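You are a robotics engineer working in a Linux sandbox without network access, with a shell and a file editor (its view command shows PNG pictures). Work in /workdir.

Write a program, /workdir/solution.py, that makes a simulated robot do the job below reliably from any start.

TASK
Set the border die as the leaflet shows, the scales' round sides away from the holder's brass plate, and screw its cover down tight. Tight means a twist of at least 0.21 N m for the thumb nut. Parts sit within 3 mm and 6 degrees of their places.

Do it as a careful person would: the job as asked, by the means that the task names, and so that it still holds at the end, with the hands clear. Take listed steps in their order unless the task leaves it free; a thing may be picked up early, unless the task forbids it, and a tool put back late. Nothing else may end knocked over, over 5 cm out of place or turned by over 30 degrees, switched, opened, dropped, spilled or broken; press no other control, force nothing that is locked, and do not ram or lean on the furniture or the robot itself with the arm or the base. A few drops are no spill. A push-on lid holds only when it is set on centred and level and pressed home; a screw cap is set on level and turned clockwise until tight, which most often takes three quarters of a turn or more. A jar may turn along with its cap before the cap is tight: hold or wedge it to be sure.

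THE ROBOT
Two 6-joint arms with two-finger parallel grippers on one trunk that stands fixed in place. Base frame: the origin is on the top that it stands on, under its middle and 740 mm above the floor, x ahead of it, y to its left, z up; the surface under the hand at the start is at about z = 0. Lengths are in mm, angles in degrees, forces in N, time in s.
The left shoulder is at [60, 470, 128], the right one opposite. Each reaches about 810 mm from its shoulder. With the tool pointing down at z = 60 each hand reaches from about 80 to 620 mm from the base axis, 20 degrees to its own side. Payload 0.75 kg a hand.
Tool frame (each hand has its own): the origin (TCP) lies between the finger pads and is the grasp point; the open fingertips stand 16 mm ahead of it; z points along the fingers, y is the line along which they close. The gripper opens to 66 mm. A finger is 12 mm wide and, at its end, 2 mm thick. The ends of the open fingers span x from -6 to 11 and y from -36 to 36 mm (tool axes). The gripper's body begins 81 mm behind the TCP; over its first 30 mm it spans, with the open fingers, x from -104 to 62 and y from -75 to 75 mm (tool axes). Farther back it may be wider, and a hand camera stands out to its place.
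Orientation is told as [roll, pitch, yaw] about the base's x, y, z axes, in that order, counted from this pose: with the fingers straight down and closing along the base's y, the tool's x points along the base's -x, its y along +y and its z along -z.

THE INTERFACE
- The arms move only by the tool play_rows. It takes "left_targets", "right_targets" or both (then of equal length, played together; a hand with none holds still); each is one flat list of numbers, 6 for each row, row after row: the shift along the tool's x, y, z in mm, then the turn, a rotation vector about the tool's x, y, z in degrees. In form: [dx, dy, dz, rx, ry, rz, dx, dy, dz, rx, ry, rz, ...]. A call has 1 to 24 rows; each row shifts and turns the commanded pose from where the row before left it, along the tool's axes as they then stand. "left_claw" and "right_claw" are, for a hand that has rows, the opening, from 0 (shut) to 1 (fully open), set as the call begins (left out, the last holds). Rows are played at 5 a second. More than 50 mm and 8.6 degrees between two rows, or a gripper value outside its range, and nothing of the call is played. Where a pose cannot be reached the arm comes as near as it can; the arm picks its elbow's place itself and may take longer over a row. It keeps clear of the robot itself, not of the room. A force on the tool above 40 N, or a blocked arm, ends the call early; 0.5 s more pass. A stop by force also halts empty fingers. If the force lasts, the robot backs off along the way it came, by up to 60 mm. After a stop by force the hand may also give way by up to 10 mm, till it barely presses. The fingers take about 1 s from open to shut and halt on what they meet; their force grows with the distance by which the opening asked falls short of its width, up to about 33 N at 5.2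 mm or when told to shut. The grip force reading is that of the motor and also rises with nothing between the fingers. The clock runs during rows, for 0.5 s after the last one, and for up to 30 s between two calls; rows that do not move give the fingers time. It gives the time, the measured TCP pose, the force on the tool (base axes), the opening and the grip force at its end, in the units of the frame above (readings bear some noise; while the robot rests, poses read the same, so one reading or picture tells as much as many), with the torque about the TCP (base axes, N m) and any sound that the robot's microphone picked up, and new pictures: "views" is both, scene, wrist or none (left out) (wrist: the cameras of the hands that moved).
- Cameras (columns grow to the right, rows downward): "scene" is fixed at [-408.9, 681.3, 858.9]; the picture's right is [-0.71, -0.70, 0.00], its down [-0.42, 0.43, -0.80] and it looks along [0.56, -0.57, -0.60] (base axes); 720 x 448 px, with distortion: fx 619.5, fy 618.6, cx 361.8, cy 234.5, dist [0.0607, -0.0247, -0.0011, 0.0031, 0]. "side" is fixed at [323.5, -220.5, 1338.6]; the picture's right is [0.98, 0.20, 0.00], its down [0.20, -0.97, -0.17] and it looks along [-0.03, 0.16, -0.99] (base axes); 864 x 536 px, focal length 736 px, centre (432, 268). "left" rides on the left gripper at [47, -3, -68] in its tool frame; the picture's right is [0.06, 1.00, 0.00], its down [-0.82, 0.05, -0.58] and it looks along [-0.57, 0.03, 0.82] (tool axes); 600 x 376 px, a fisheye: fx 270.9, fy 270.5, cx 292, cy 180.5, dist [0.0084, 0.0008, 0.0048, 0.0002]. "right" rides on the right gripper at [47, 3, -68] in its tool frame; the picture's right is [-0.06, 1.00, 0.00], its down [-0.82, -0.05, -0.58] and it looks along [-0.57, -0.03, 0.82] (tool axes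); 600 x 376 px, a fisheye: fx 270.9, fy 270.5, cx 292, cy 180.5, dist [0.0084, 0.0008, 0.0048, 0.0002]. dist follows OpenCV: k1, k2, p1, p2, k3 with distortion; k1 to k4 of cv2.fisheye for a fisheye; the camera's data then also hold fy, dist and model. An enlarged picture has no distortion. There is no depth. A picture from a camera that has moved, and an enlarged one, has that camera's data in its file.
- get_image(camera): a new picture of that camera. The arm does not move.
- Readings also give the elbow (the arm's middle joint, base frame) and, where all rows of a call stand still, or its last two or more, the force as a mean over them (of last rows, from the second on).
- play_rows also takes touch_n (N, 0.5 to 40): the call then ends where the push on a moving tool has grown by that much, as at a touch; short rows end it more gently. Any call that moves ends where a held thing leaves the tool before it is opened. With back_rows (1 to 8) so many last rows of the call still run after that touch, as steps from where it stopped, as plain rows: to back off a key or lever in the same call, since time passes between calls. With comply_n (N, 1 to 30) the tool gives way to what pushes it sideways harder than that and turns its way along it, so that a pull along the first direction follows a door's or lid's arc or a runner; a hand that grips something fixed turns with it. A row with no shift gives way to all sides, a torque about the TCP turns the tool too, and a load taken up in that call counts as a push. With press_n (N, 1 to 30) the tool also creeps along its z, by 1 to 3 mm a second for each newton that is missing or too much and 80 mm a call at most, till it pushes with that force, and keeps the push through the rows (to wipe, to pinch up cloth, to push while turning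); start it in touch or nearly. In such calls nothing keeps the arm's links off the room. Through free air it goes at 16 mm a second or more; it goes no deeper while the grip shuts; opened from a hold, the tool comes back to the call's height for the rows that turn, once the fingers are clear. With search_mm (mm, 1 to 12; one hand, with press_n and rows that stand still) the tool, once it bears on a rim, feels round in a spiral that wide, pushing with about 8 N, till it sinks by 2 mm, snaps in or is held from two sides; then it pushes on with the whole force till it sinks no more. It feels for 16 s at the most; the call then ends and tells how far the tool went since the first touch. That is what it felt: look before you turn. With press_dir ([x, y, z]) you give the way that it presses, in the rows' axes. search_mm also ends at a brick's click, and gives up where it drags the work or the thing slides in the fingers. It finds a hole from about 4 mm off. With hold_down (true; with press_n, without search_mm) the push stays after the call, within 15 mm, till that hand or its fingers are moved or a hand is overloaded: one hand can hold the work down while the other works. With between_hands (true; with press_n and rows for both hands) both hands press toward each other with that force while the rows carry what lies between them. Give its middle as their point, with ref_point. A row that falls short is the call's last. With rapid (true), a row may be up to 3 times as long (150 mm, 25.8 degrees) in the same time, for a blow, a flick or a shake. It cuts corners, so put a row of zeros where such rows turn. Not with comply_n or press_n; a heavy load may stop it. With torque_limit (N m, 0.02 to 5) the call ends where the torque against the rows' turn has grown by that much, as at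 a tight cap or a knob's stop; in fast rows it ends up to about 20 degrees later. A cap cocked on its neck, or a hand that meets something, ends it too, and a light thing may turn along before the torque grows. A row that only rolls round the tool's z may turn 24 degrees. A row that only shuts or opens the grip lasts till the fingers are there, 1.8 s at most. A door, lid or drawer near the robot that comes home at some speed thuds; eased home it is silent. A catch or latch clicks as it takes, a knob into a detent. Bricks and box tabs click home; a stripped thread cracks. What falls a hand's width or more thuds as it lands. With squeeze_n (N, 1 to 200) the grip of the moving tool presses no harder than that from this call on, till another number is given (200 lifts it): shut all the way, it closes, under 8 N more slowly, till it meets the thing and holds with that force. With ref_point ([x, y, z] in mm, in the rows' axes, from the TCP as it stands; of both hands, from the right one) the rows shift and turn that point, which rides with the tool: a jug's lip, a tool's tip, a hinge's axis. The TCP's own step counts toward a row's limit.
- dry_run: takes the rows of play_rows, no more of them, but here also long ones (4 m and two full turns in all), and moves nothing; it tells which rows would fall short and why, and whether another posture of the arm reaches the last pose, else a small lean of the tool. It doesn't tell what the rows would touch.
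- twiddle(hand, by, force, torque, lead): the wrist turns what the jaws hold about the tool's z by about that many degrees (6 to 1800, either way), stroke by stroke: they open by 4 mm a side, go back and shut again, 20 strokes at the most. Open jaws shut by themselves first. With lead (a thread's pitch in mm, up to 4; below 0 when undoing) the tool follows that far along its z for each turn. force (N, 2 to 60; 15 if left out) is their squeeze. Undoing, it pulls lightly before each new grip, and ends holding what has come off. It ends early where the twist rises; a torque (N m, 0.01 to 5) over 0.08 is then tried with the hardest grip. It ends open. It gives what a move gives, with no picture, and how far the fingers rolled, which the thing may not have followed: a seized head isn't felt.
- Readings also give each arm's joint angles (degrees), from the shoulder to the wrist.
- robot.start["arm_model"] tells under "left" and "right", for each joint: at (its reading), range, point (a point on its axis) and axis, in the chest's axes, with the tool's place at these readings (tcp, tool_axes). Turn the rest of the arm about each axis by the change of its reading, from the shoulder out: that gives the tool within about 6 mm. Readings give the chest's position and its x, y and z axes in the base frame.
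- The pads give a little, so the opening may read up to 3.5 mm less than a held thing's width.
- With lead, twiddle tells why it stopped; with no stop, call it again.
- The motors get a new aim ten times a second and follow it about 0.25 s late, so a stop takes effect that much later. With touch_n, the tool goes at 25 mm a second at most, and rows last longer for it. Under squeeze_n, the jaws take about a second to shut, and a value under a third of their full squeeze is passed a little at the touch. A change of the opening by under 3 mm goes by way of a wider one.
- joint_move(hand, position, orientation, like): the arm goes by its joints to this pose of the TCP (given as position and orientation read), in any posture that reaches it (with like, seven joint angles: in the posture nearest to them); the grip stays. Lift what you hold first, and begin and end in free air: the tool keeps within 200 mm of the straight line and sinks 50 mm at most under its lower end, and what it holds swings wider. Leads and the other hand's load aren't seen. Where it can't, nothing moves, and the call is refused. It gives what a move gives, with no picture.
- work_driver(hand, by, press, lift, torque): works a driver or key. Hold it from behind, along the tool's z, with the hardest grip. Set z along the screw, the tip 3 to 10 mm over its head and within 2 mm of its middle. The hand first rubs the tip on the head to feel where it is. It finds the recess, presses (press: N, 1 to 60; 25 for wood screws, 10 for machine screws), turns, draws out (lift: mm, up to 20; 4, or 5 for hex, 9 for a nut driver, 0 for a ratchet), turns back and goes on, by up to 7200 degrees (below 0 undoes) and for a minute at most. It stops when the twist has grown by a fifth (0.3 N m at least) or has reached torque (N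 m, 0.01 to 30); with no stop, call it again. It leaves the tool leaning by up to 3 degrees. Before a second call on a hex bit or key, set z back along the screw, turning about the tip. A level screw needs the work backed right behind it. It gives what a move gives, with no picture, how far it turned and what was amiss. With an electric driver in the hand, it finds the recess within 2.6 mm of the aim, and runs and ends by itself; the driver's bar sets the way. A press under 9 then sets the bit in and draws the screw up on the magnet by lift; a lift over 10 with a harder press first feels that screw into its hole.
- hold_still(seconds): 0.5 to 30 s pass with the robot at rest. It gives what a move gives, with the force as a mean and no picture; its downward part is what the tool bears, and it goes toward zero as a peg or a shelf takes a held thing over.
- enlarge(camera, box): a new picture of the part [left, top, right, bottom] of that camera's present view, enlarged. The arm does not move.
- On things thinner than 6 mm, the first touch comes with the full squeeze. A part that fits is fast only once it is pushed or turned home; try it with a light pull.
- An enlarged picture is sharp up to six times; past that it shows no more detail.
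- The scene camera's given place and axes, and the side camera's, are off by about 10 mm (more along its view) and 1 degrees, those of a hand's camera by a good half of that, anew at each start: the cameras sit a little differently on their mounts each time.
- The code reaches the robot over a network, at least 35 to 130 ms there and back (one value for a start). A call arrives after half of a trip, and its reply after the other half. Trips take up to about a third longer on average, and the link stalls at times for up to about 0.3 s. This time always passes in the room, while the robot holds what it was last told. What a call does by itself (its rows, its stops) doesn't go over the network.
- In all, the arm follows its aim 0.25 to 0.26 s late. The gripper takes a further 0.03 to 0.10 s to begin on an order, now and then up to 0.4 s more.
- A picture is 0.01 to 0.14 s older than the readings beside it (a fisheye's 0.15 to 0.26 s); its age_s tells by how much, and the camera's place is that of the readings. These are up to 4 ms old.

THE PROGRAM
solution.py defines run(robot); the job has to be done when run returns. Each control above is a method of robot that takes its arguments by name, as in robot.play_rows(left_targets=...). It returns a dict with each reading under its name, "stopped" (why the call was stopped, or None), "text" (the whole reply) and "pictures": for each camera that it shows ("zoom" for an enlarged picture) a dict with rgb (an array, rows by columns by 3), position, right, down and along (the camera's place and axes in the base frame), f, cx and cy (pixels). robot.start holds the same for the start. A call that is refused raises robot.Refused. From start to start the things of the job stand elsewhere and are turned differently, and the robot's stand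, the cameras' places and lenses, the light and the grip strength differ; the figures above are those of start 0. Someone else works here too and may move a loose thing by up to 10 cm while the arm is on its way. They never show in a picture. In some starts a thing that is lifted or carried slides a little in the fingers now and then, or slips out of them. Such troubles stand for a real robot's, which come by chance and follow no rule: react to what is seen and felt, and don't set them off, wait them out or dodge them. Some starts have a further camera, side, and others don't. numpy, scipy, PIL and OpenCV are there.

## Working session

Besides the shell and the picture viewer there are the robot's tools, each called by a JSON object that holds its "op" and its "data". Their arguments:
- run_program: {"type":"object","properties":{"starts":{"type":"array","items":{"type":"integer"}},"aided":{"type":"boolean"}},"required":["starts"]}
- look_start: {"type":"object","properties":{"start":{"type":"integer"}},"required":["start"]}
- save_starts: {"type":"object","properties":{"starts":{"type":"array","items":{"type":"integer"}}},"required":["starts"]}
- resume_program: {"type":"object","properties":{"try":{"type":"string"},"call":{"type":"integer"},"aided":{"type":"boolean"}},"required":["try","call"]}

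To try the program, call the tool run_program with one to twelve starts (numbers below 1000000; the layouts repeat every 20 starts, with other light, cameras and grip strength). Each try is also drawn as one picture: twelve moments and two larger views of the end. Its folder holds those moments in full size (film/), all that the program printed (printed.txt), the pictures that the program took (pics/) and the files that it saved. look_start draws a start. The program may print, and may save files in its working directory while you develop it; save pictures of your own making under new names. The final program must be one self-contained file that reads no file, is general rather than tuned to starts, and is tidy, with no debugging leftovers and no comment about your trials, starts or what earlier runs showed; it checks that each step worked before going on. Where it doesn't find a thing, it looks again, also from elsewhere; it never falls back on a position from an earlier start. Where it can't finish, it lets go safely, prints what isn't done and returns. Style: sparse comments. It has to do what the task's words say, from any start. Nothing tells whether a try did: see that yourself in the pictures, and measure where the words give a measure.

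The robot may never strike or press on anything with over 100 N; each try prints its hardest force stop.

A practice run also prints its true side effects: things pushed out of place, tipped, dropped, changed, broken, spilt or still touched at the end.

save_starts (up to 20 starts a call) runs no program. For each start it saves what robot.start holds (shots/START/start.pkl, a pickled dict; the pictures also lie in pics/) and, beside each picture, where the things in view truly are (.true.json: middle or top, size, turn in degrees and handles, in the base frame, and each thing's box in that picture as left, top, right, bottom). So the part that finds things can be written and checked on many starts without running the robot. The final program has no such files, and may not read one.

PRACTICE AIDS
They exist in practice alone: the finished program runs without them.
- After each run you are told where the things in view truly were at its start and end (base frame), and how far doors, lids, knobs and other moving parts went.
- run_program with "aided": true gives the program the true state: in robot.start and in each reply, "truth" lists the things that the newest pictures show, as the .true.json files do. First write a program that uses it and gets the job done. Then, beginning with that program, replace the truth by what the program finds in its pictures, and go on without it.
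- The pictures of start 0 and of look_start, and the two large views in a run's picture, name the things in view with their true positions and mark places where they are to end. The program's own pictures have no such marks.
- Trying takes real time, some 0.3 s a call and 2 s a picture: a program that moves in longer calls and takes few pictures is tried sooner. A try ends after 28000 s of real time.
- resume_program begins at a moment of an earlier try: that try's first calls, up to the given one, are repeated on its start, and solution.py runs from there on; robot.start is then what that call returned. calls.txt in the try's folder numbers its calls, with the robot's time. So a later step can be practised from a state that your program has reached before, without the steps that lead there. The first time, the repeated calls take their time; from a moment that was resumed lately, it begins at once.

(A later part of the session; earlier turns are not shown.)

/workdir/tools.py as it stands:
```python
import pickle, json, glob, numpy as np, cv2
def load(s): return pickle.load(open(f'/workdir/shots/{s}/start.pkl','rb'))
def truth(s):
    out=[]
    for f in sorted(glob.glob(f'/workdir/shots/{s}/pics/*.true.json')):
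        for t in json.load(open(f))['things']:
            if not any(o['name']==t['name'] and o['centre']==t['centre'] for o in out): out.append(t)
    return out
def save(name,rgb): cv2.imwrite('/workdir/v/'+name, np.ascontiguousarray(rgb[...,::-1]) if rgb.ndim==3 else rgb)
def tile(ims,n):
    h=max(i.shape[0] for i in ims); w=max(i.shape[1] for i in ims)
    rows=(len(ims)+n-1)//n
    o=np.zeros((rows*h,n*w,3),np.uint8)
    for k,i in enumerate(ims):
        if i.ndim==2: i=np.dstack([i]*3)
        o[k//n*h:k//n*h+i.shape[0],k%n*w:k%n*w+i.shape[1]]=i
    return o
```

```bash
cd /workdir; python3 -c "
from tools import *
save('a.png',tile([cv2.imread(f'runs/002_start{s}/pics/00{k}_zoom.png')[...,::-1] for s in (0,4) for k in (2,4)],2))
save('b.png',tile([cv2.imread(f'runs/002_start{s}/pics/00{k}_zoom.png')[...,::-1] for s in (0,4) for k in (3,5)],2))
"
```

```text
(no output)
```

View /workdir/v/a.png

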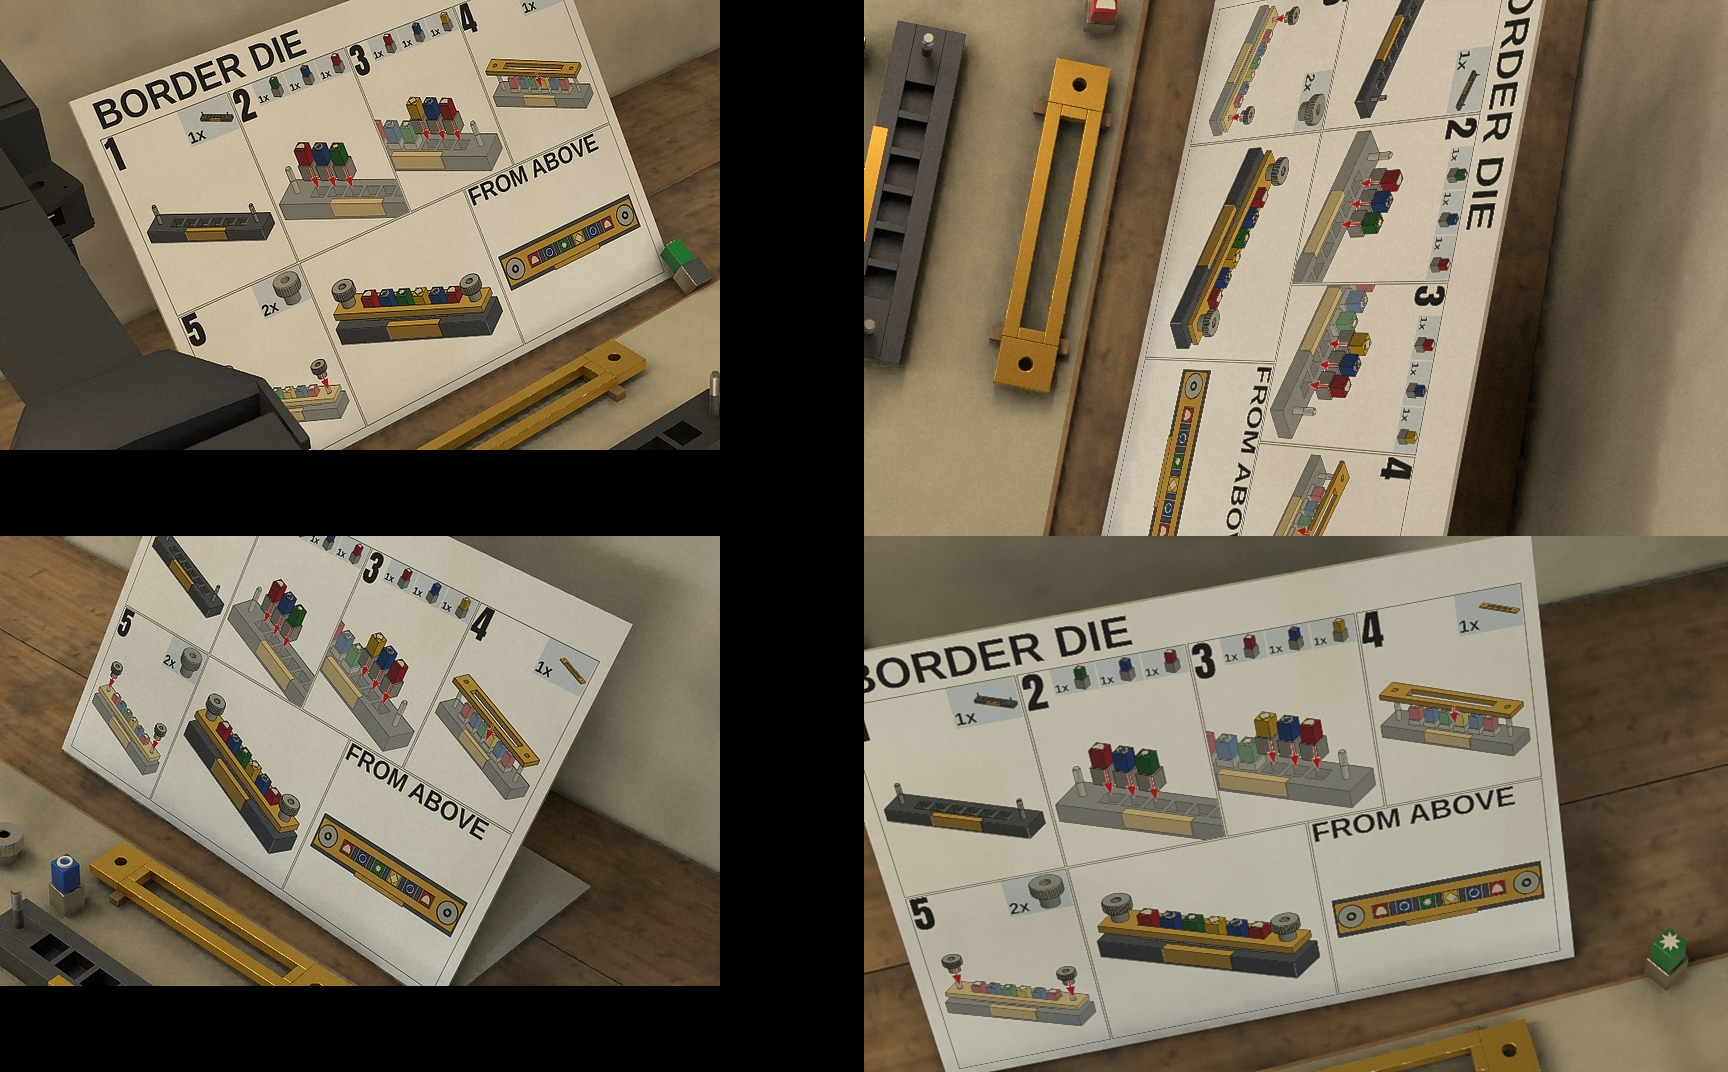

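View /workdir/v/b.png

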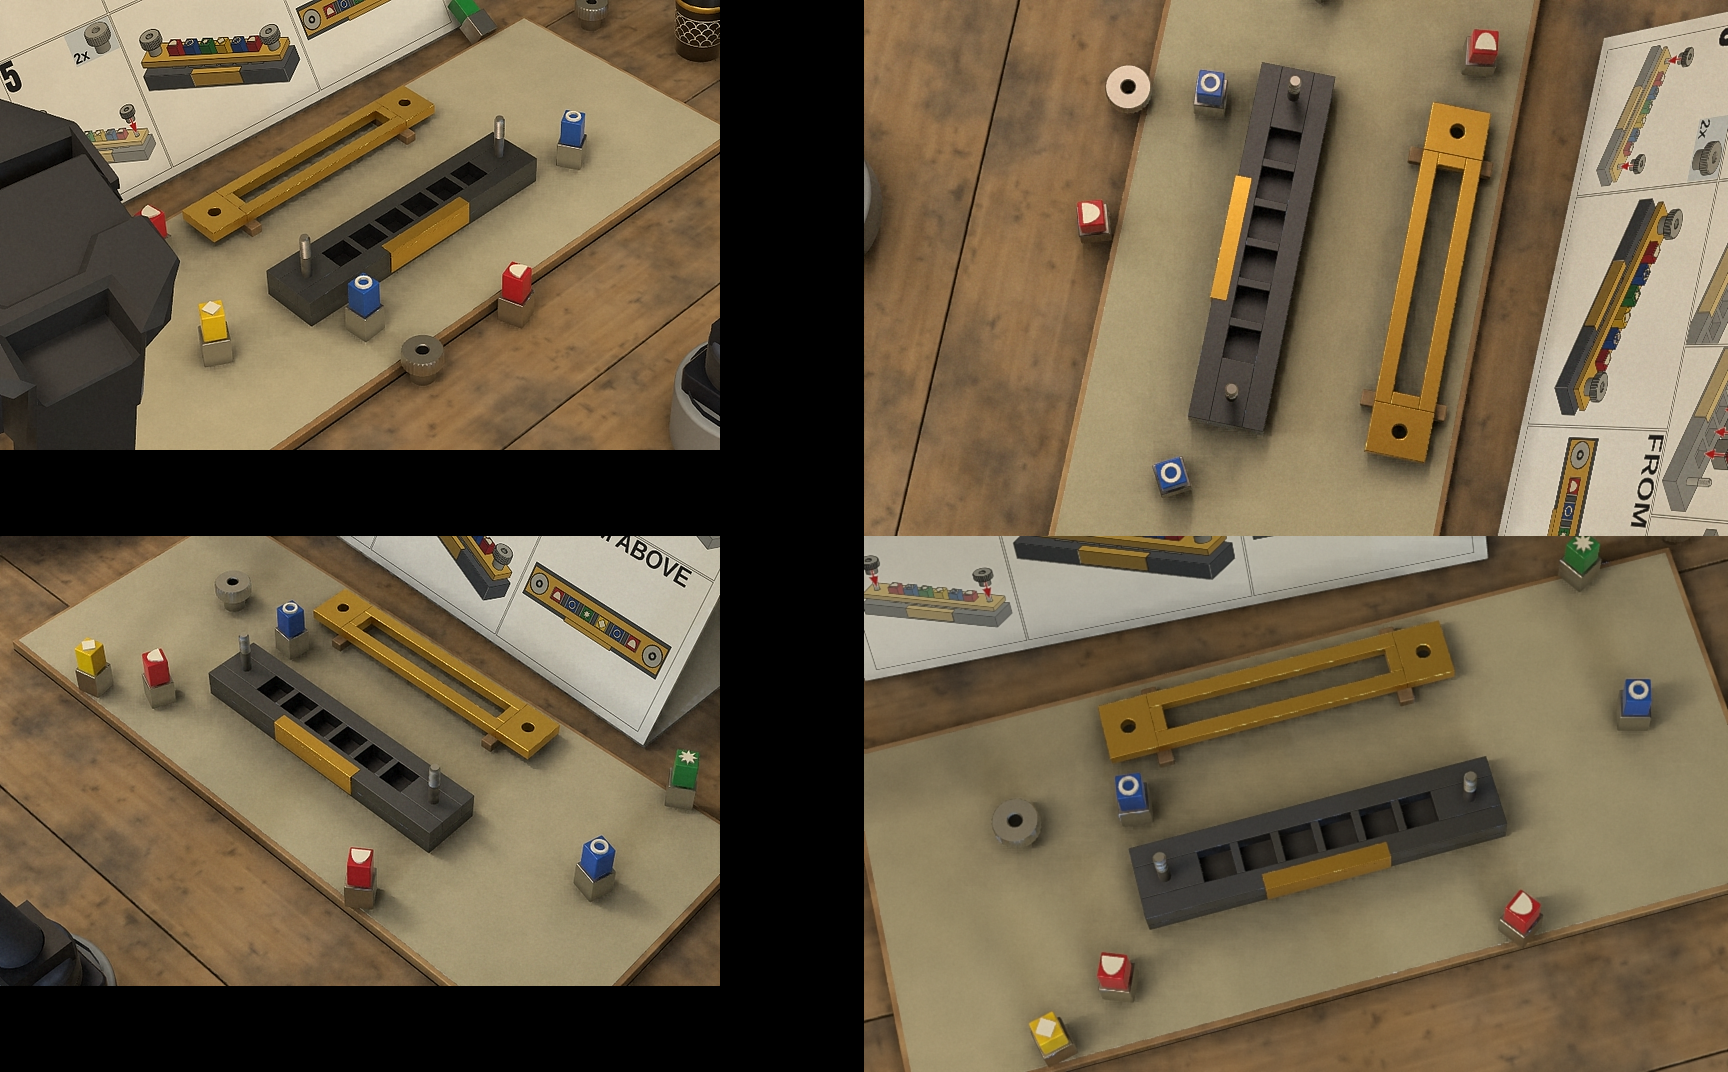

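```bash
cd /workdir; df -h . | tail -1; mkdir -p dev; cat > dev/base.py <<'E'
import numpy as np, pickle, cv2, time, os, sys
from scipy.spatial.transform import Rotation as Ro
np.set_printoptions(precision=2,suppress=True,linewidth=200)
R0=np.diag([-1.,1,-1])
def rot(o): return Ro.from_euler('xyz',o,degrees=True).as_matrix()@R0
def pose(p,R):
    T=np.eye(4);T[:3,:3]=R;T[:3,3]=p;return T
def P(x,y,z,r=0,p=0,w=0): return pose([x,y,z],rot([r,p,w]))
def rv(R): return Ro.from_matrix(R).as_rotvec(degrees=True)
def Rv(v): return Ro.from_rotvec(np.array(v,float),degrees=True).as_matrix()
inv=np.linalg.inv
class Log:
    def __init__(s,robot):
        s.r=robot; s.start=robot.start; s.Refused=robot.Refused; s.f=open('log.pkl','wb'); s.put('start',{},robot.start)
    def put(s,n,kw,r):
        r=dict(r)
        if 'pictures' in r: r['pictures']={c:{k:(v if k!='rgb' else cv2.imencode('.png',v)[1]) for k,v in p.items()} for c,p in r['pictures'].items()}
        pickle.dump((n,kw,r),s.f); s.f.flush()
    def __getattr__(s,n):
        def f(**kw):
            r=getattr(s.r,n)(**kw); s.put(n,kw,r); return r
        return f
def readlog(path):
    out=[]
    with open(path+'/log.pkl','rb') as f:
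        while True:
            try: n,kw,r=pickle.load(f)
            except EOFError: break
            for p in r.get('pictures',{}).values(): p['rgb']=cv2.imdecode(p['rgb'],1)
            out.append((n,kw,r))
    return out
def meas(r,h): return pose(r[h+'_position'],rot(r[h+'_orientation']))
class Arm:
    def __init__(s,robot,h):
        s.r=robot;s.h=h;s.last=robot.start;s.cmd=meas(s.last,h)
    def rows(s,T,v=30,w=7,still=0):
        A=s.cmd; d=T[:3,3]-A[:3,3]; r=rv(A[:3,:3].T@T[:3,:3])
        n=max(1,int(np.ceil(max(np.linalg.norm(d)/v,np.linalg.norm(r)/w))))
        out=[];prev=A
        for k in range(1,n+1):
            B=pose(A[:3,3]+d*k/n,A[:3,:3]@Rv(r*k/n)); D=inv(prev)@B; out.append(np.r_[D[:3,3],rv(D[:3,:3])]); prev=B
        return out+[np.zeros(6)]*still
    def go(s,T,v=30,w=7,still=0,claw=None,views='none',**kw):
        rows=s.rows(T,v,w,still)
        for i in range(0,len(rows),24):
            a={s.h+'_targets':[float(x) for x in np.concatenate(rows[i:i+24])]}
            if claw is not None: a[s.h+'_claw']=claw
            if i+24>=len(rows) and views!='none': a['views']=views
            s.last=s.r.play_rows(**a,**kw)
            if s.last['stopped']: print('STOP',s.last['stopped'])
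        s.cmd=T.copy(); return s.last
    def err(s):
        M=meas(s.last,s.h); return np.r_[M[:3,3]-s.cmd[:3,3],rv(M[:3,:3]@s.cmd[:3,:3].T)]
E
cat > solution.py <<'E'
import sys; sys.path.insert(0,'/workdir/dev')
from base import *
def run(robot):
    robot=Log(robot)
    L,R=Arm(robot,'left'),Arm(robot,'right')
    print(robot.dry_run(right_targets=[0,0,-20,0,0,0])['text'])
    print(robot.dry_run(right_targets=[-900,0,-20,0,0,0]))
    L.go(P(300,430,300)); print(L.err())
    t=time.time()
    R.go(P(294,30,130)); print(R.err(),time.time()-t)
    def zooms():
        robot.get_image(camera='right')
        for b in ([150,0,450,188],):
            z=robot.enlarge(camera='right',box=b)
    zooms()
    for ax in range(3):
        for sg in (1,-1):
            for k in range(6):
                T=R.cmd.copy();T[ax,3]+=sg*1.0;R.go(T); print(ax,sg,meas(R.last,'right')[:3,3],R.err(),R.last['right_force'])
    for c in (0.5,0.25,0,1):
        R.go(R.cmd,claw=c,still=4,views='wrist'); print(R.last['right_width'],R.last['right_gripper_force'],R.err())
    for T in (P(330,30,110),P(330,100,100),P(330,-40,100),P(294,-30,110,0,0,-90),P(294,60,110,0,0,-90),P(290,-124,85),P(280,120,85),P(225,115,75),P(215,26,75)):
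        R.go(T); print(R.err()); zooms()
E
```

```text
/dev/vda        252G  1.5G   80G   2% /
```

{"op": "run_program", "data": {"starts": [0], "aided": true}}

```text
start 0: the program ran to its end; ended at 62 s after 73 calls; force stops 0; side effects: none; picture: runs/003_start0/film.png
truly, at the start (base frame, mm): red scale die middle [186.0, 26.0, 23.0], turned -72.0 degrees; blue ring die middle [269.0, -124.0, 35.0], turned 119.0 degrees; green star die middle [462.0, -205.0, 20.0], turned -91.0 degrees; yellow diamond die middle [296.0, 211.0, 35.0], turned 150.0 degrees; blue ring die middle [243.0, 120.0, 35.0], turned 4.0 degrees; red scale die middle [407.0, 181.0, 35.0], turned 7.0 degrees; slotted cover middle [402.0, 30.0, 25.0], turned -90.0 degrees; thumb nut middle [190.0, 115.0, 13.0], turned 112.0 degrees; thumb nut middle [398.0, -293.0, 13.0], turned -54.0 degrees; die holder middle [294.0, 30.0, 42.0], turned -90.0 degrees; cream work board middle [320.0, 30.0, 10.0], turned -90.0 degrees; tumbler middle [306.0, -332.0, 29.0], turned -90.0 degrees; tumbler middle [225.0, -332.0, 29.0], turned -90.0 degrees; border die leaflet middle [576.0, 2.0, 133.0], turned -92.0 degrees; tumbler middle [306.0, -413.0, 29.0], turned -90.0 degrees; tumbler middle [225.0, -413.0, 29.0], turned -90.0 degrees
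truly, at the end (base frame, mm): red scale die middle [186.0, 26.0, 23.0], turned -72.0 degrees; blue ring die middle [269.0, -124.0, 35.0], turned 119.0 degrees; green star die middle [462.0, -205.0, 20.0], turned -91.0 degrees; yellow diamond die middle [296.0, 211.0, 35.0], turned 150.0 degrees; blue ring die middle [243.0, 120.0, 35.0], turned 4.0 degrees; red scale die middle [407.0, 181.0, 35.0], turned 7.0 degrees; slotted cover middle [402.0, 30.0, 25.0], turned -90.0 degrees; thumb nut middle [190.0, 115.0, 13.0], turned 112.0 degrees; thumb nut middle [398.0, -293.0, 13.0], turned -54.0 degrees; die holder middle [294.0, 30.0, 42.0], turned -90.0 degrees; cream work board middle [320.0, 30.0, 10.0], turned -90.0 degrees; tumbler middle [225.0, -332.0, 29.0], turned -90.0 degrees; unfinished tray middle [375.0, 525.0, 21.0], turned -150.0 degrees; tumbler middle [306.0, -332.0, 29.0], turned -90.0 degrees; border die leaflet middle [576.0, 2.0, 133.0], turned -92.0 degrees; tumbler middle [225.0, -413.0, 29.0], turned -90.0 degrees
4]
0 -1 [298.   31.2 127.6] [ 3.   1.2 -2.4  0.  -0.2  0. ] [3.5, 7.8, 2.7]
0 -1 [297.6  30.6 124.8] [ 3.6  0.6 -5.2 -0.3  0.  -0.1] [4.6, 9.4, 1.7]
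1 1 [297.   29.6 124.8] [ 3.  -1.4 -5.2 -0.6  0.1 -0.1] [-2.7, -4.4, -2.8]
1 1 [297.1  30.2 128.3] [ 3.1 -1.8 -1.7 -0.3  0.  -0.2] [-5.0, -11.1, -3.6]
1 1 [297.4  31.2 129.8] [ 3.4 -1.8 -0.2 -0.2 -0.1 -0.2] [-6.2, -12.2, -4.1]
1 1 [297.2  32.9 129.4] [ 3.2 -1.1 -0.6 -0.2 -0.1 -0.1] [-5.4, -12.7, -2.6]
1 1 [297.1  33.1 129.4] [ 3.1 -1.9 -0.6 -0.2 -0.1 -0.1] [-5.9, -12.2, -3.4]
1 1 [297.5  34.3 129.4] [ 3.5 -1.7 -0.6 -0.2 -0.1 -0.2] [-5.0, -13.1, -3.1]
1 -1 [297.6  35.3 129.4] [ 3.6  0.3 -0.6  0.1 -0.2 -0.2] [3.6, 6.1, 3.5]
1 -1 [297.3  34.8 126.5] [ 3.3  0.8 -3.5 -0.2 -0.1 -0.1] [4.5, 8.7, 2.5]
1 -1 [296.7  33.4 120.4] [ 2.7  0.4 -9.6 -0.7  0.2 -0.1] [5.9, 13.1, 2.5]
1 -1 [296.6  33.3 120.3] [ 2.6  1.3 -9.7 -0.8  0.2 -0.1] [6.5, 12.7, 2.5]
1 -1 [296.1  32.4 118.8] [  2.1   1.4 -11.2  -0.9   0.2  -0.1] [6.4, 14.5, 2.1]
1 -1 [295.6  31.3 119.2] [  1.6   1.3 -10.8  -0.9   0.2  -0.1] [6.2, 14.2, 0.9]
2 1 [295.5  31.3 119.3] [  1.5   1.3 -11.7  -0.9   0.2  -0.1] [6.3, 12.1, 1.5]
2 1 [295.3  30.8 119.5] [  1.3   0.8 -12.5  -1.    0.3  -0.1] [3.3, 8.3, -0.3]
2 1 [294.6  29.8 120.3] [  0.6  -0.2 -12.7  -1.3   0.4  -0.1] [-1.7, -3.8, -2.9]
2 1 [294.6  29.7 120.6] [  0.6  -0.3 -13.4  -1.4   0.4  -0.1] [-0.3, -1.4, -2.6]
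2 1 [294.5  29.1 122. ] [  0.5   -0.9  -13.    -1.4    0.5   -0.09] [-1.4, -2.7, -4.0]
2 1 [294.3  29.  123. ] [  0.3  -1.  -13.   -1.4   0.4  -0.1] [-1.4, -2.5, -3.0]
2 -1 [294.4  29.4 123.3] [  0.4  -0.6 -11.7  -1.3   0.4  -0.1] [1.4, 2.8, -1.7]
2 -1 [294.9  30.1 123.5] [  0.9   0.1 -10.5  -1.    0.3  -0.1] [2.6, 5.4, -0.9]
2 -1 [295.2  30.7 123.8] [ 1.2  0.7 -9.2 -0.8  0.2 -0.1] [3.3, 9.0, 2.0]
2 -1 [295.2  30.7 123.9] [ 1.2  0.7 -8.1 -0.8  0.2 -0.1] [1.8, 4.0, -0.1]
2 -1 [295.4  31.2 124. ] [ 1.4  1.2 -7.  -0.7  0.1 -0.1] [4.2, 7.0, 0.9]
2 -1 [295.6  31.4 121.2] [ 1.6  1.4 -8.8 -0.7  0.1 -0.1] [5.4, 12.4, 2.7]
33.0 0.0 [ 1.5  0.9 -8.6 -0.9  0.1 -0.1]
17.0 0.1 [ 1.4 -0.2 -8.3 -1.2  0.1 -0.1]
0.0 26.2 [ 1.2  0.2 -5.3 -1.   0.2 -0.1]
65.9 0.1 [ 1.6  1.3 -5.9 -0.6  0.  -0.1]
[ 1.  -0.4  0.  -0.4  0.  -0.4]
[  4.4 -62.9   9.1  -0.3   0.   -0.4]
[  0.6 -59.    3.1  -0.4   0.3  -0.2]
[  3.1 -61.8   3.4  -0.5   0.3   0.1]
[  0.3 -64.9   8.   -0.5  -0.2   0.2]
[ -0.5 -58.9   6.7  -0.1   0.   -0.2]
[  0.2 -63.8   8.5  -0.5  -0.3  -0. ]
[ -0.2 -61.   -0.9  -1.1  -0.2   0.2]
[ -0.2 -59.3   2.7  -0.7  -0.3  -0.3]
```

```bash
cd /workdir; head -c 2600 runs/003_start0/printed.txt; python3 -c "
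import sys; sys.path.insert(0,'dev')
from base import *
L=readlog('runs/003_start0')
for i,(n,kw,r) in enumerate(L):
    if i>=43 and i<54: print(i,n,len(kw.get('right_targets',[]))//6,r.get('t'),r.get('right_position'),r.get('right_joint angles'), r['text'][:200].replace('\n','|') if n=='play_rows' and i>47 else '', [k for k in r if not k.startswith(('left','right','chest'))])
print(L[49][2]['text'])
print(L[1][2],L[2][2])
"
```

```text
every row is in reach
{'stopped': None, 'text': 'right hand would fall short: row 1 (row 1: the arm is stretched; short by 728.0 mm and 0.0 degrees; no clear posture reaches the last pose from here)', 'right hand would fall short': 'row 1 (row 1: the arm is stretched; short by 728.0 mm and 0.0 degrees; no clear posture reaches the last pose from here)', 'truth': [{'name': 'red scale die', 'centre': [186.0, 26.0, 23.0], 'size': [20.0, 20.0, 46.0], 'yaw': -72.0, 'tilt': 0, 'foot_top_z': [0.0, 46.0]}, {'name': 'blue ring die', 'centre': [269.0, -124.0, 35.0], 'size': [20.0, 20.0, 46.0], 'yaw': 119.0, 'tilt': 0, 'foot_top_z': [12.0, 58.0]}, {'name': 'green star die', 'centre': [462.0, -205.0, 20.0], 'size': [20.0, 20.0, 46.0], 'yaw': -91.0, 'tilt': 60, 'foot_top_z': [0.0, 40.0]}, {'name': 'yellow diamond die', 'centre': [296.0, 211.0, 35.0], 'size': [20.0, 20.0, 46.0], 'yaw': 150.0, 'tilt': 0, 'foot_top_z': [12.0, 58.0]}, {'name': 'blue ring die', 'centre': [243.0, 120.0, 35.0], 'size': [20.0, 20.0, 46.0], 'yaw': 4.0, 'tilt': 0, 'foot_top_z': [12.0, 58.0]}, {'name': 'red scale die', 'centre': [407.0, 181.0, 35.0], 'size': [20.0, 20.0, 46.0], 'yaw': 7.0, 'tilt': 0, 'foot_top_z': [12.0, 58.0]}, {'name': 'slotted cover', 'centre': [402.0, 30.0, 25.0], 'size': [228.0, 38.0, 9.0], 'yaw': -90.0, 'tilt': 0, 'foot_top_z': [20.0, 29.0]}, {'name': 'thumb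 nut', 'centre': [190.0, 115.0, 13.0], 'size': [30.0, 30.0, 26.0], 'yaw': 112.0, 'tilt': 0, 'foot_top_z': [0.0, 26.0]}, {'name': 'thumb nut', 'centre': [398.0, -293.0, 13.0], 'size': [30.0, 30.0, 26.0], 'yaw': -54.0, 'tilt': 0, 'foot_top_z': [0.0, 26.0]}, {'name': 'die holder', 'centre': [294.0, 30.0, 42.0], 'size': [232.0, 50.0, 59.0], 'yaw': -90.0, 'tilt': 0, 'foot_top_z': [12.0, 71.0]}, {'name': 'cream work board', 'centre': [320.0, 30.0, 10.0], 'size': [560.0, 240.0, 20.0], 'yaw': -90.0, 'tilt': 0, 'foot_top_z': [0.0, 20.0]}, {'name': 'tumbler', 'centre': [306.0, -332.0, 29.0], 'size': [49.0, 47.0, 58.0], 'yaw': -90.0, 'tilt': 0, 'foot_top_z': [0.0, 58.0]}, {'name': 'tumbler', 'centre': [225.0, -332.0, 29.0], 'size': [49.0, 47.0, 58.0], 'yaw': -90.0, 'tilt': 0, 'foot_top_z': [0.0, 58.0]}, {'name': 'border die leaflet', 'centre': [576.0, 2.0, 133.0], 'size': [420.0, 193.0, 265.0], 'yaw': -92.0, 'tilt': 0, 'foot_top_z': [0.0, 265.0]}, {'name': 'tumbler', 'centre': [306.0, -413.0, 29.0], 'size': [49.0, 47.0, 58.0], 'yaw': -90.0, 'tilt': 0, 'foot_top_z': [0.0, 58.0]}, {'name': 'tumbler', 'centre': [225.0, -413.0, 29.0], 'size': [49.0, 47.0, 58.0], 'yaw': -90.0, 'tilt': 0, 'foot_top_z': [0.0, 58.0]}], 'pictures': {}}
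[ 43 play_rows 5 36.9 [295.5, 30.9, 121.4] [64.9, 46.2, 0.0, 38.4, -0.3, 96.2, 65.0]  ['stopped', 'text', 't', 'truth', 'pictures']
44 play_rows 5 38.9 [295.4, 29.8, 121.7] [64.9, 46.1, 0.0, 38.4, -0.4, 96.6, 65.0]  ['stopped', 'text', 't', 'truth', 'pictures']
45 play_rows 5 40.9 [295.2, 30.2, 124.7] [64.9, 46.2, 0.0, 37.8, -0.2, 97.0, 65.0]  ['stopped', 'text', 't', 'truth', 'pictures']
46 play_rows 5 43.4 [295.6, 31.3, 124.1] [64.9, 46.1, 0.0, 38.0, -0.2, 96.4, 65.0]  ['stopped', 'text', 't', 'truth', 'pictures']
47 play_rows 2 44.4 [331.0, 29.6, 110.0] [61.6, 52.0, 0.0, 29.6, -0.1, 98.8, 62.0]  ['stopped', 'text', 't', 'truth', 'pictures']
48 get_image 0 None None None  ['stopped', 'text', 'taken', 'truth', 'pictures']
49 enlarge 0 None None None  ['stopped', 'text', '1.49 times; it has an f, cx and cy of its own', 'truth', 'pictures']
50 play_rows 3 45.4 [334.4, 37.1, 109.1] [61.6, 59.1, 0.0, 15.8, -0.1, 105.4, 61.9] t: 45.4|left_position: [298.5, 430.9, 298.2]|left_orientation: [-0.7, 0.2, 0.2]|left_force: [1.1, 0.1, 0.7]|left_torque: [-0.03, 0.01, 0.05]|left_width: 65.9|left_gripper_force: 0.1|left_joint angles: ['stopped', 'text', 't', 'truth', 'pictures']
51 get_image 0 None None None  ['stopped', 'text', 'taken', 'truth', 'pictures']
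52 enlarge 0 None None None  ['stopped', 'text', '1.49 times; it has an f, cx and cy of its own', 'truth', 'pictures']
53 play_rows 5 47.4 [330.6, -99.0, 103.1] [53.9, 22.9, 0.0, 82.3, 0.0, 75.4, 54.0] t: 47.4|left_position: [298.5, 430.9, 298.2]|left_orientation: [-0.8, 0.2, 0.2]|left_force: [0.4, -0.6, 0.3]|left_torque: [0.02, 0.0, 0.03]|left_width: 65.9|left_gripper_force: 0.0|left_joint angles:  ['stopped', 'text', 't', 'truth', 'pictures']
1.49 times; it has an f, cx and cy of its own
{'stopped': None, 'text': 'every row is in reach', 'every row is in reach': '', 'truth': [{'name': 'red scale die', 'centre': [186.0, 26.0, 23.0], 'size': [20.0, 20.0, 46.0], 'yaw': -72.0, 'tilt': 0, 'foot_top_z': [0.0, 46.0]}, {'name': 'blue ring die', 'centre': [269.0, -124.0, 35.0], 'size': [20.0, 20.0, 46.0], 'yaw': 119.0, 'tilt': 0, 'foot_top_z': [12.0, 58.0]}, {'name': 'green star die', 'centre': [462.0, -205.0, 20.0], 'size': [20.0, 20.0, 46.0], 'yaw': -91.0, 'tilt': 60, 'foot_top_z': [0.0, 40.0]}, {'name': 'yellow diamond die', 'centre': [296.0, 211.0, 35.0], 'size': [20.0, 20.0, 46.0], 'yaw': 150.0, 'tilt': 0, 'foot_top_z': [12.0, 58.0]}, {'name': 'blue ring die', 'centre': [243.0, 120.0, 35.0], 'size': [20.0, 20.0, 46.0], 'yaw': 4.0, 'tilt': 0, 'foot_top_z': [12.0, 58.0]}, {'name': 'red scale die', 'centre': [407.0, 181.0, 35.0], 'size': [20.0, 20.0, 46.0], 'yaw': 7.0, 'tilt': 0, 'foot_top_z': [12.0, 58.0]}, {'name': 'slotted cover', 'centre': [402.0, 30.0, 25.0], 'size': [228.0, 38.0, 9.0], 'yaw': -90.0, 'tilt': 0, 'foot_top_z': [20.0, 29.0]}, {'name': 'thumb nut', 'centre': [190.0, 115.0, 13.0], 'size': [30.0, 30.0, 26.0], 'yaw': 112.0, 'tilt': 0, 'foot_top_z': [0.0, 26.0]}, {'name': 'thumb nut', 'centre': [398.0, -293.0, 13.0], 'size': [30.0, 30.0, 26.0], 'yaw': -54.0, 'tilt':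 0, 'foot_top_z': [0.0, 26.0]}, {'name': 'die holder', 'centre': [294.0, 30.0, 42.0], 'size': [232.0, 50.0, 59.0], 'yaw': -90.0, 'tilt': 0, 'foot_top_z': [12.0, 71.0]}, {'name': 'cream work board', 'centre': [320.0, 30.0, 10.0], 'size': [560.0, 240.0, 20.0], 'yaw': -90.0, 'tilt': 0, 'foot_top_z': [0.0, 20.0]}, {'name': 'tumbler', 'centre': [306.0, -332.0, 29.0], 'size': [49.0, 47.0, 58.0], 'yaw': -90.0, 'tilt': 0, 'foot_top_z': [0.0, 58.0]}, {'name': 'tumbler', 'centre': [225.0, -332.0, 29.0], 'size': [49.0, 47.0, 58.0], 'yaw': -90.0, 'tilt': 0, 'foot_top_z': [0.0, 58.0]}, {'name': 'border die leaflet', 'centre': [576.0, 2.0, 133.0], 'size': [420.0, 193.0, 265.0], 'yaw': -92.0, 'tilt': 0, 'foot_top_z': [0.0, 265.0]}, {'name': 'tumbler', 'centre': [306.0, -413.0, 29.0], 'size': [49.0, 47.0, 58.0], 'yaw': -90.0, 'tilt': 0, 'foot_top_z': [0.0, 58.0]}, {'name': 'tumbler', 'centre': [225.0, -413.0, 29.0], 'size': [49.0, 47.0, 58.0], 'yaw': -90.0, 'tilt': 0, 'foot_top_z': [0.0, 58.0]}], 'pictures': {}} {'stopped': None, 'text': 'right hand would fall short: row 1 (row 1: the arm is stretched; short by 728.0 mm and 0.0 degrees; no clear posture reaches the last pose from here)', 'right hand would fall short': 'row 1 (row 1: the arm is stretched; short by 728.0 mm and 0.0 degrees; no clear posture reaches the last pose from here)', 'truth': [{'name': 'red scale die', 'centre': [186.0, 26.0, 23.0], 'size': [20.0, 20.0, 46.0], 'yaw': -72.0, 'tilt': 0, 'foot_top_z': [0.0, 46.0]}, {'name': 'blue ring die', 'centre': [269.0, -124.0, 35.0], 'size': [20.0, 20.0, 46.0], 'yaw': 119.0, 'tilt': 0, 'foot_top_z': [12.0, 58.0]}, {'name': 'green star die', 'centre': [462.0, -205.0, 20.0], 'size': [20.0, 20.0, 46.0], 'yaw': -91.0, 'tilt': 60, 'foot_top_z': [0.0, 40.0]}, {'name': 'yellow diamond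 die', 'centre': [296.0, 211.0, 35.0], 'size': [20.0, 20.0, 46.0], 'yaw': 150.0, 'tilt': 0, 'foot_top_z': [12.0, 58.0]}, {'name': 'blue ring die', 'centre': [243.0, 120.0, 35.0], 'size': [20.0, 20.0, 46.0], 'yaw': 4.0, 'tilt': 0, 'foot_top_z': [12.0, 58.0]}, {'name': 'red scale die', 'centre': [407.0, 181.0, 35.0], 'size': [20.0, 20.0, 46.0], 'yaw': 7.0, 'tilt': 0, 'foot_top_z': [12.0, 58.0]}, {'name': 'slotted cover', 'centre': [402.0, 30.0, 25.0], 'size': [228.0, 38.0, 9.0], 'yaw': -90.0, 'tilt': 0, 'foot_top_z': [20.0, 29.0]}, {'name': 'thumb nut', 'centre': [190.0, 115.0, 13.0], 'size': [30.0, 30.0, 26.0], 'yaw': 112.0, 'tilt': 0, 'foot_top_z': [0.0, 26.0]}, {'name': 'thumb nut', 'centre': [398.0, -293.0, 13.0], 'size': [30.0, 30.0, 26.0], 'yaw': -54.0, 'tilt': 0, 'foot_top_z': [0.0, 26.0]}, {'name': 'die holder', 'centre': [294.0, 30.0, 42.0], 'size': [232.0, 50.0, 59.0], 'yaw': -90.0, 'tilt': 0, 'foot_top_z': [12.0, 71.0]}, {'name': 'cream work board', 'centre': [320.0, 30.0, 10.0], 'size': [560.0, 240.0, 20.0], 'yaw': -90.0, 'tilt': 0, 'foot_top_z': [0.0, 20.0]}, {'name': 'tumbler', 'centre': [306.0, -332.0, 29.0], 'size': [49.0, 47.0, 58.0], 'yaw': -90.0, 'tilt': 0, 'foot_top_z': [0.0, 58.0]}, {'name': 'tumbler', 'centre': [225.0, -332.0, 29.0], 'size': [49.0, 47.0, 58.0], 'yaw': -90.0, 'tilt': 0, 'foot_top_z': [0.0, 58.0]}, {'name': 'border die leaflet', 'centre': [576.0, 2.0, 133.0], 'size': [420.0, 193.0, 265.0], 'yaw': -92.0, 'tilt': 0, 'foot_top_z': [0.0, 265.0]}, {'name': 'tumbler', 'centre': [306.0, -413.0, 29.0], 'size': [49.0, 47.0, 58.0], 'yaw': -90.0, 'tilt': 0, 'foot_top_z': [0.0, 58.0]}, {'name': 'tumbler', 'centre': [225.0, -413.0, 29.0], 'size': [49.0, 47.0, 58.0], 'yaw': -90.0, 'tilt': 0, 'foot_top_z': [0.0, 58.0]}], 'pictures': {}}
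```

```bash
cd /workdir; cat >> tools.py <<'E'
import sys; sys.path.insert(0,'/workdir/dev')
from base import readlog
def pics(run):
    return [(i,c,p) for i,(n,kw,r) in enumerate(readlog(run)) for c,p in r.get('pictures',{}).items()]
def lab(im,t):
    im=im.copy(); cv2.putText(im,str(t),(4,16),0,.5,(255,255,0),1,cv2.LINE_AA); return im
E
python3 -c "
from tools import *
P=pics('runs/003_start0')
print([(i,c,p['rgb'].shape[:2]) for i,c,p in P])
save('a.png',tile([lab(p['rgb'],i) for i,c,p in P if i in (5,43,45,48,57,60)],2))
"
```

```text
[(0, 'scene', (448, 720)), (0, 'right', (376, 600)), (0, 'left', (376, 600)), (0, 'side', (536, 864)), (5, 'right', (376, 600)), (6, 'zoom', (600, 600)), (43, 'right', (376, 600)), (44, 'right', (376, 600)), (45, 'right', (376, 600)), (46, 'right', (376, 600)), (48, 'right', (376, 600)), (49, 'zoom', (600, 600)), (51, 'right', (376, 600)), (52, 'zoom', (600, 600)), (54, 'right', (376, 600)), (55, 'zoom', (600, 600)), (57, 'right', (376, 600)), (58, 'zoom', (600, 600)), (60, 'right', (376, 600)), (61, 'zoom', (600, 600)), (63, 'right', (376, 600)), (64, 'zoom', (600, 600)), (66, 'right', (376, 600)), (67, 'zoom', (600, 600)), (69, 'right', (376, 600)), (70, 'zoom', (600, 600)), (72, 'right', (376, 600)), (73, 'zoom', (600, 600))]
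```

View /workdir/v/a.png

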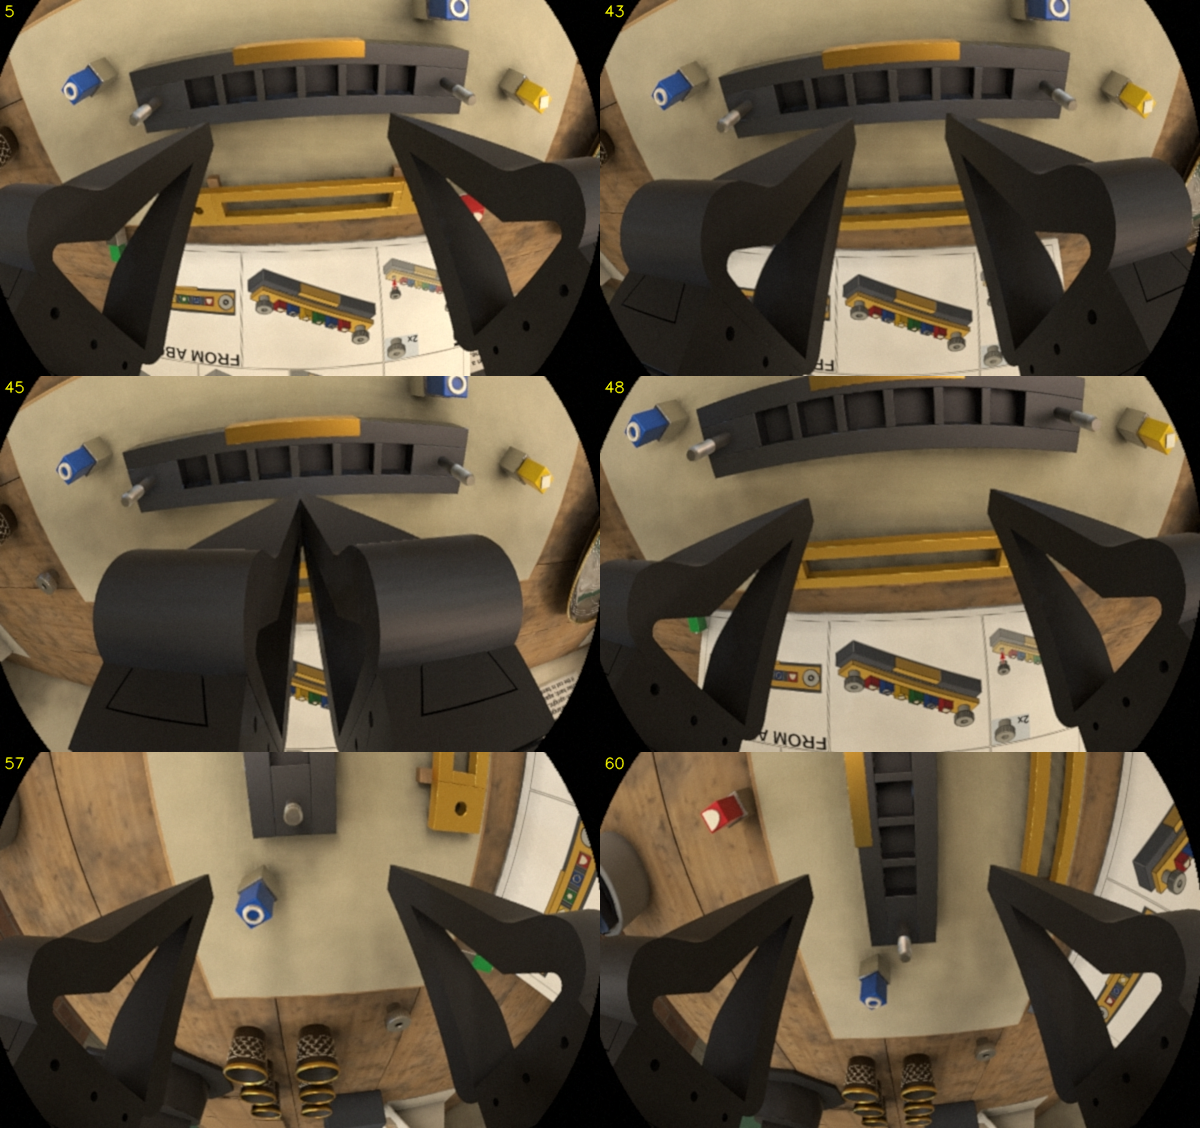

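```bash
cd /workdir; python3 -c "
from tools import *
P=pics('runs/003_start0')
save('a.png',tile([lab(p['rgb'][100:500],i) for i,c,p in P if i in (6,52,61,64,70,73)],2))
print([{k:v for k,v in p.items() if k!='rgb'} for i,c,p in P if i in (5,6)])
"
```

```text
[{'position': array([249.1,  32.3, 196.6]), 'right': array([ 0.06,  1.  , -0.  ]), 'down': array([ 0.82, -0.05,  0.58]), 'along': array([ 0.57, -0.04, -0.82]), 'f': 270.9, 'cx': 292.0, 'cy': 180.5, 'fy': 270.5, 'dist': array([0.01, 0.  , 0.  , 0.  ]), 'model': 'fisheye', 'age_s': 0.211}, {'position': array([249.1,  32.4, 196.7]), 'right': array([ 0.06,  1.  , -0.  ]), 'down': array([ 0.82, -0.05,  0.58]), 'along': array([ 0.57, -0.04, -0.82]), 'f': 404.3, 'cx': 279.3, 'cy': 476.9, 'age_s': 0.211}]
```

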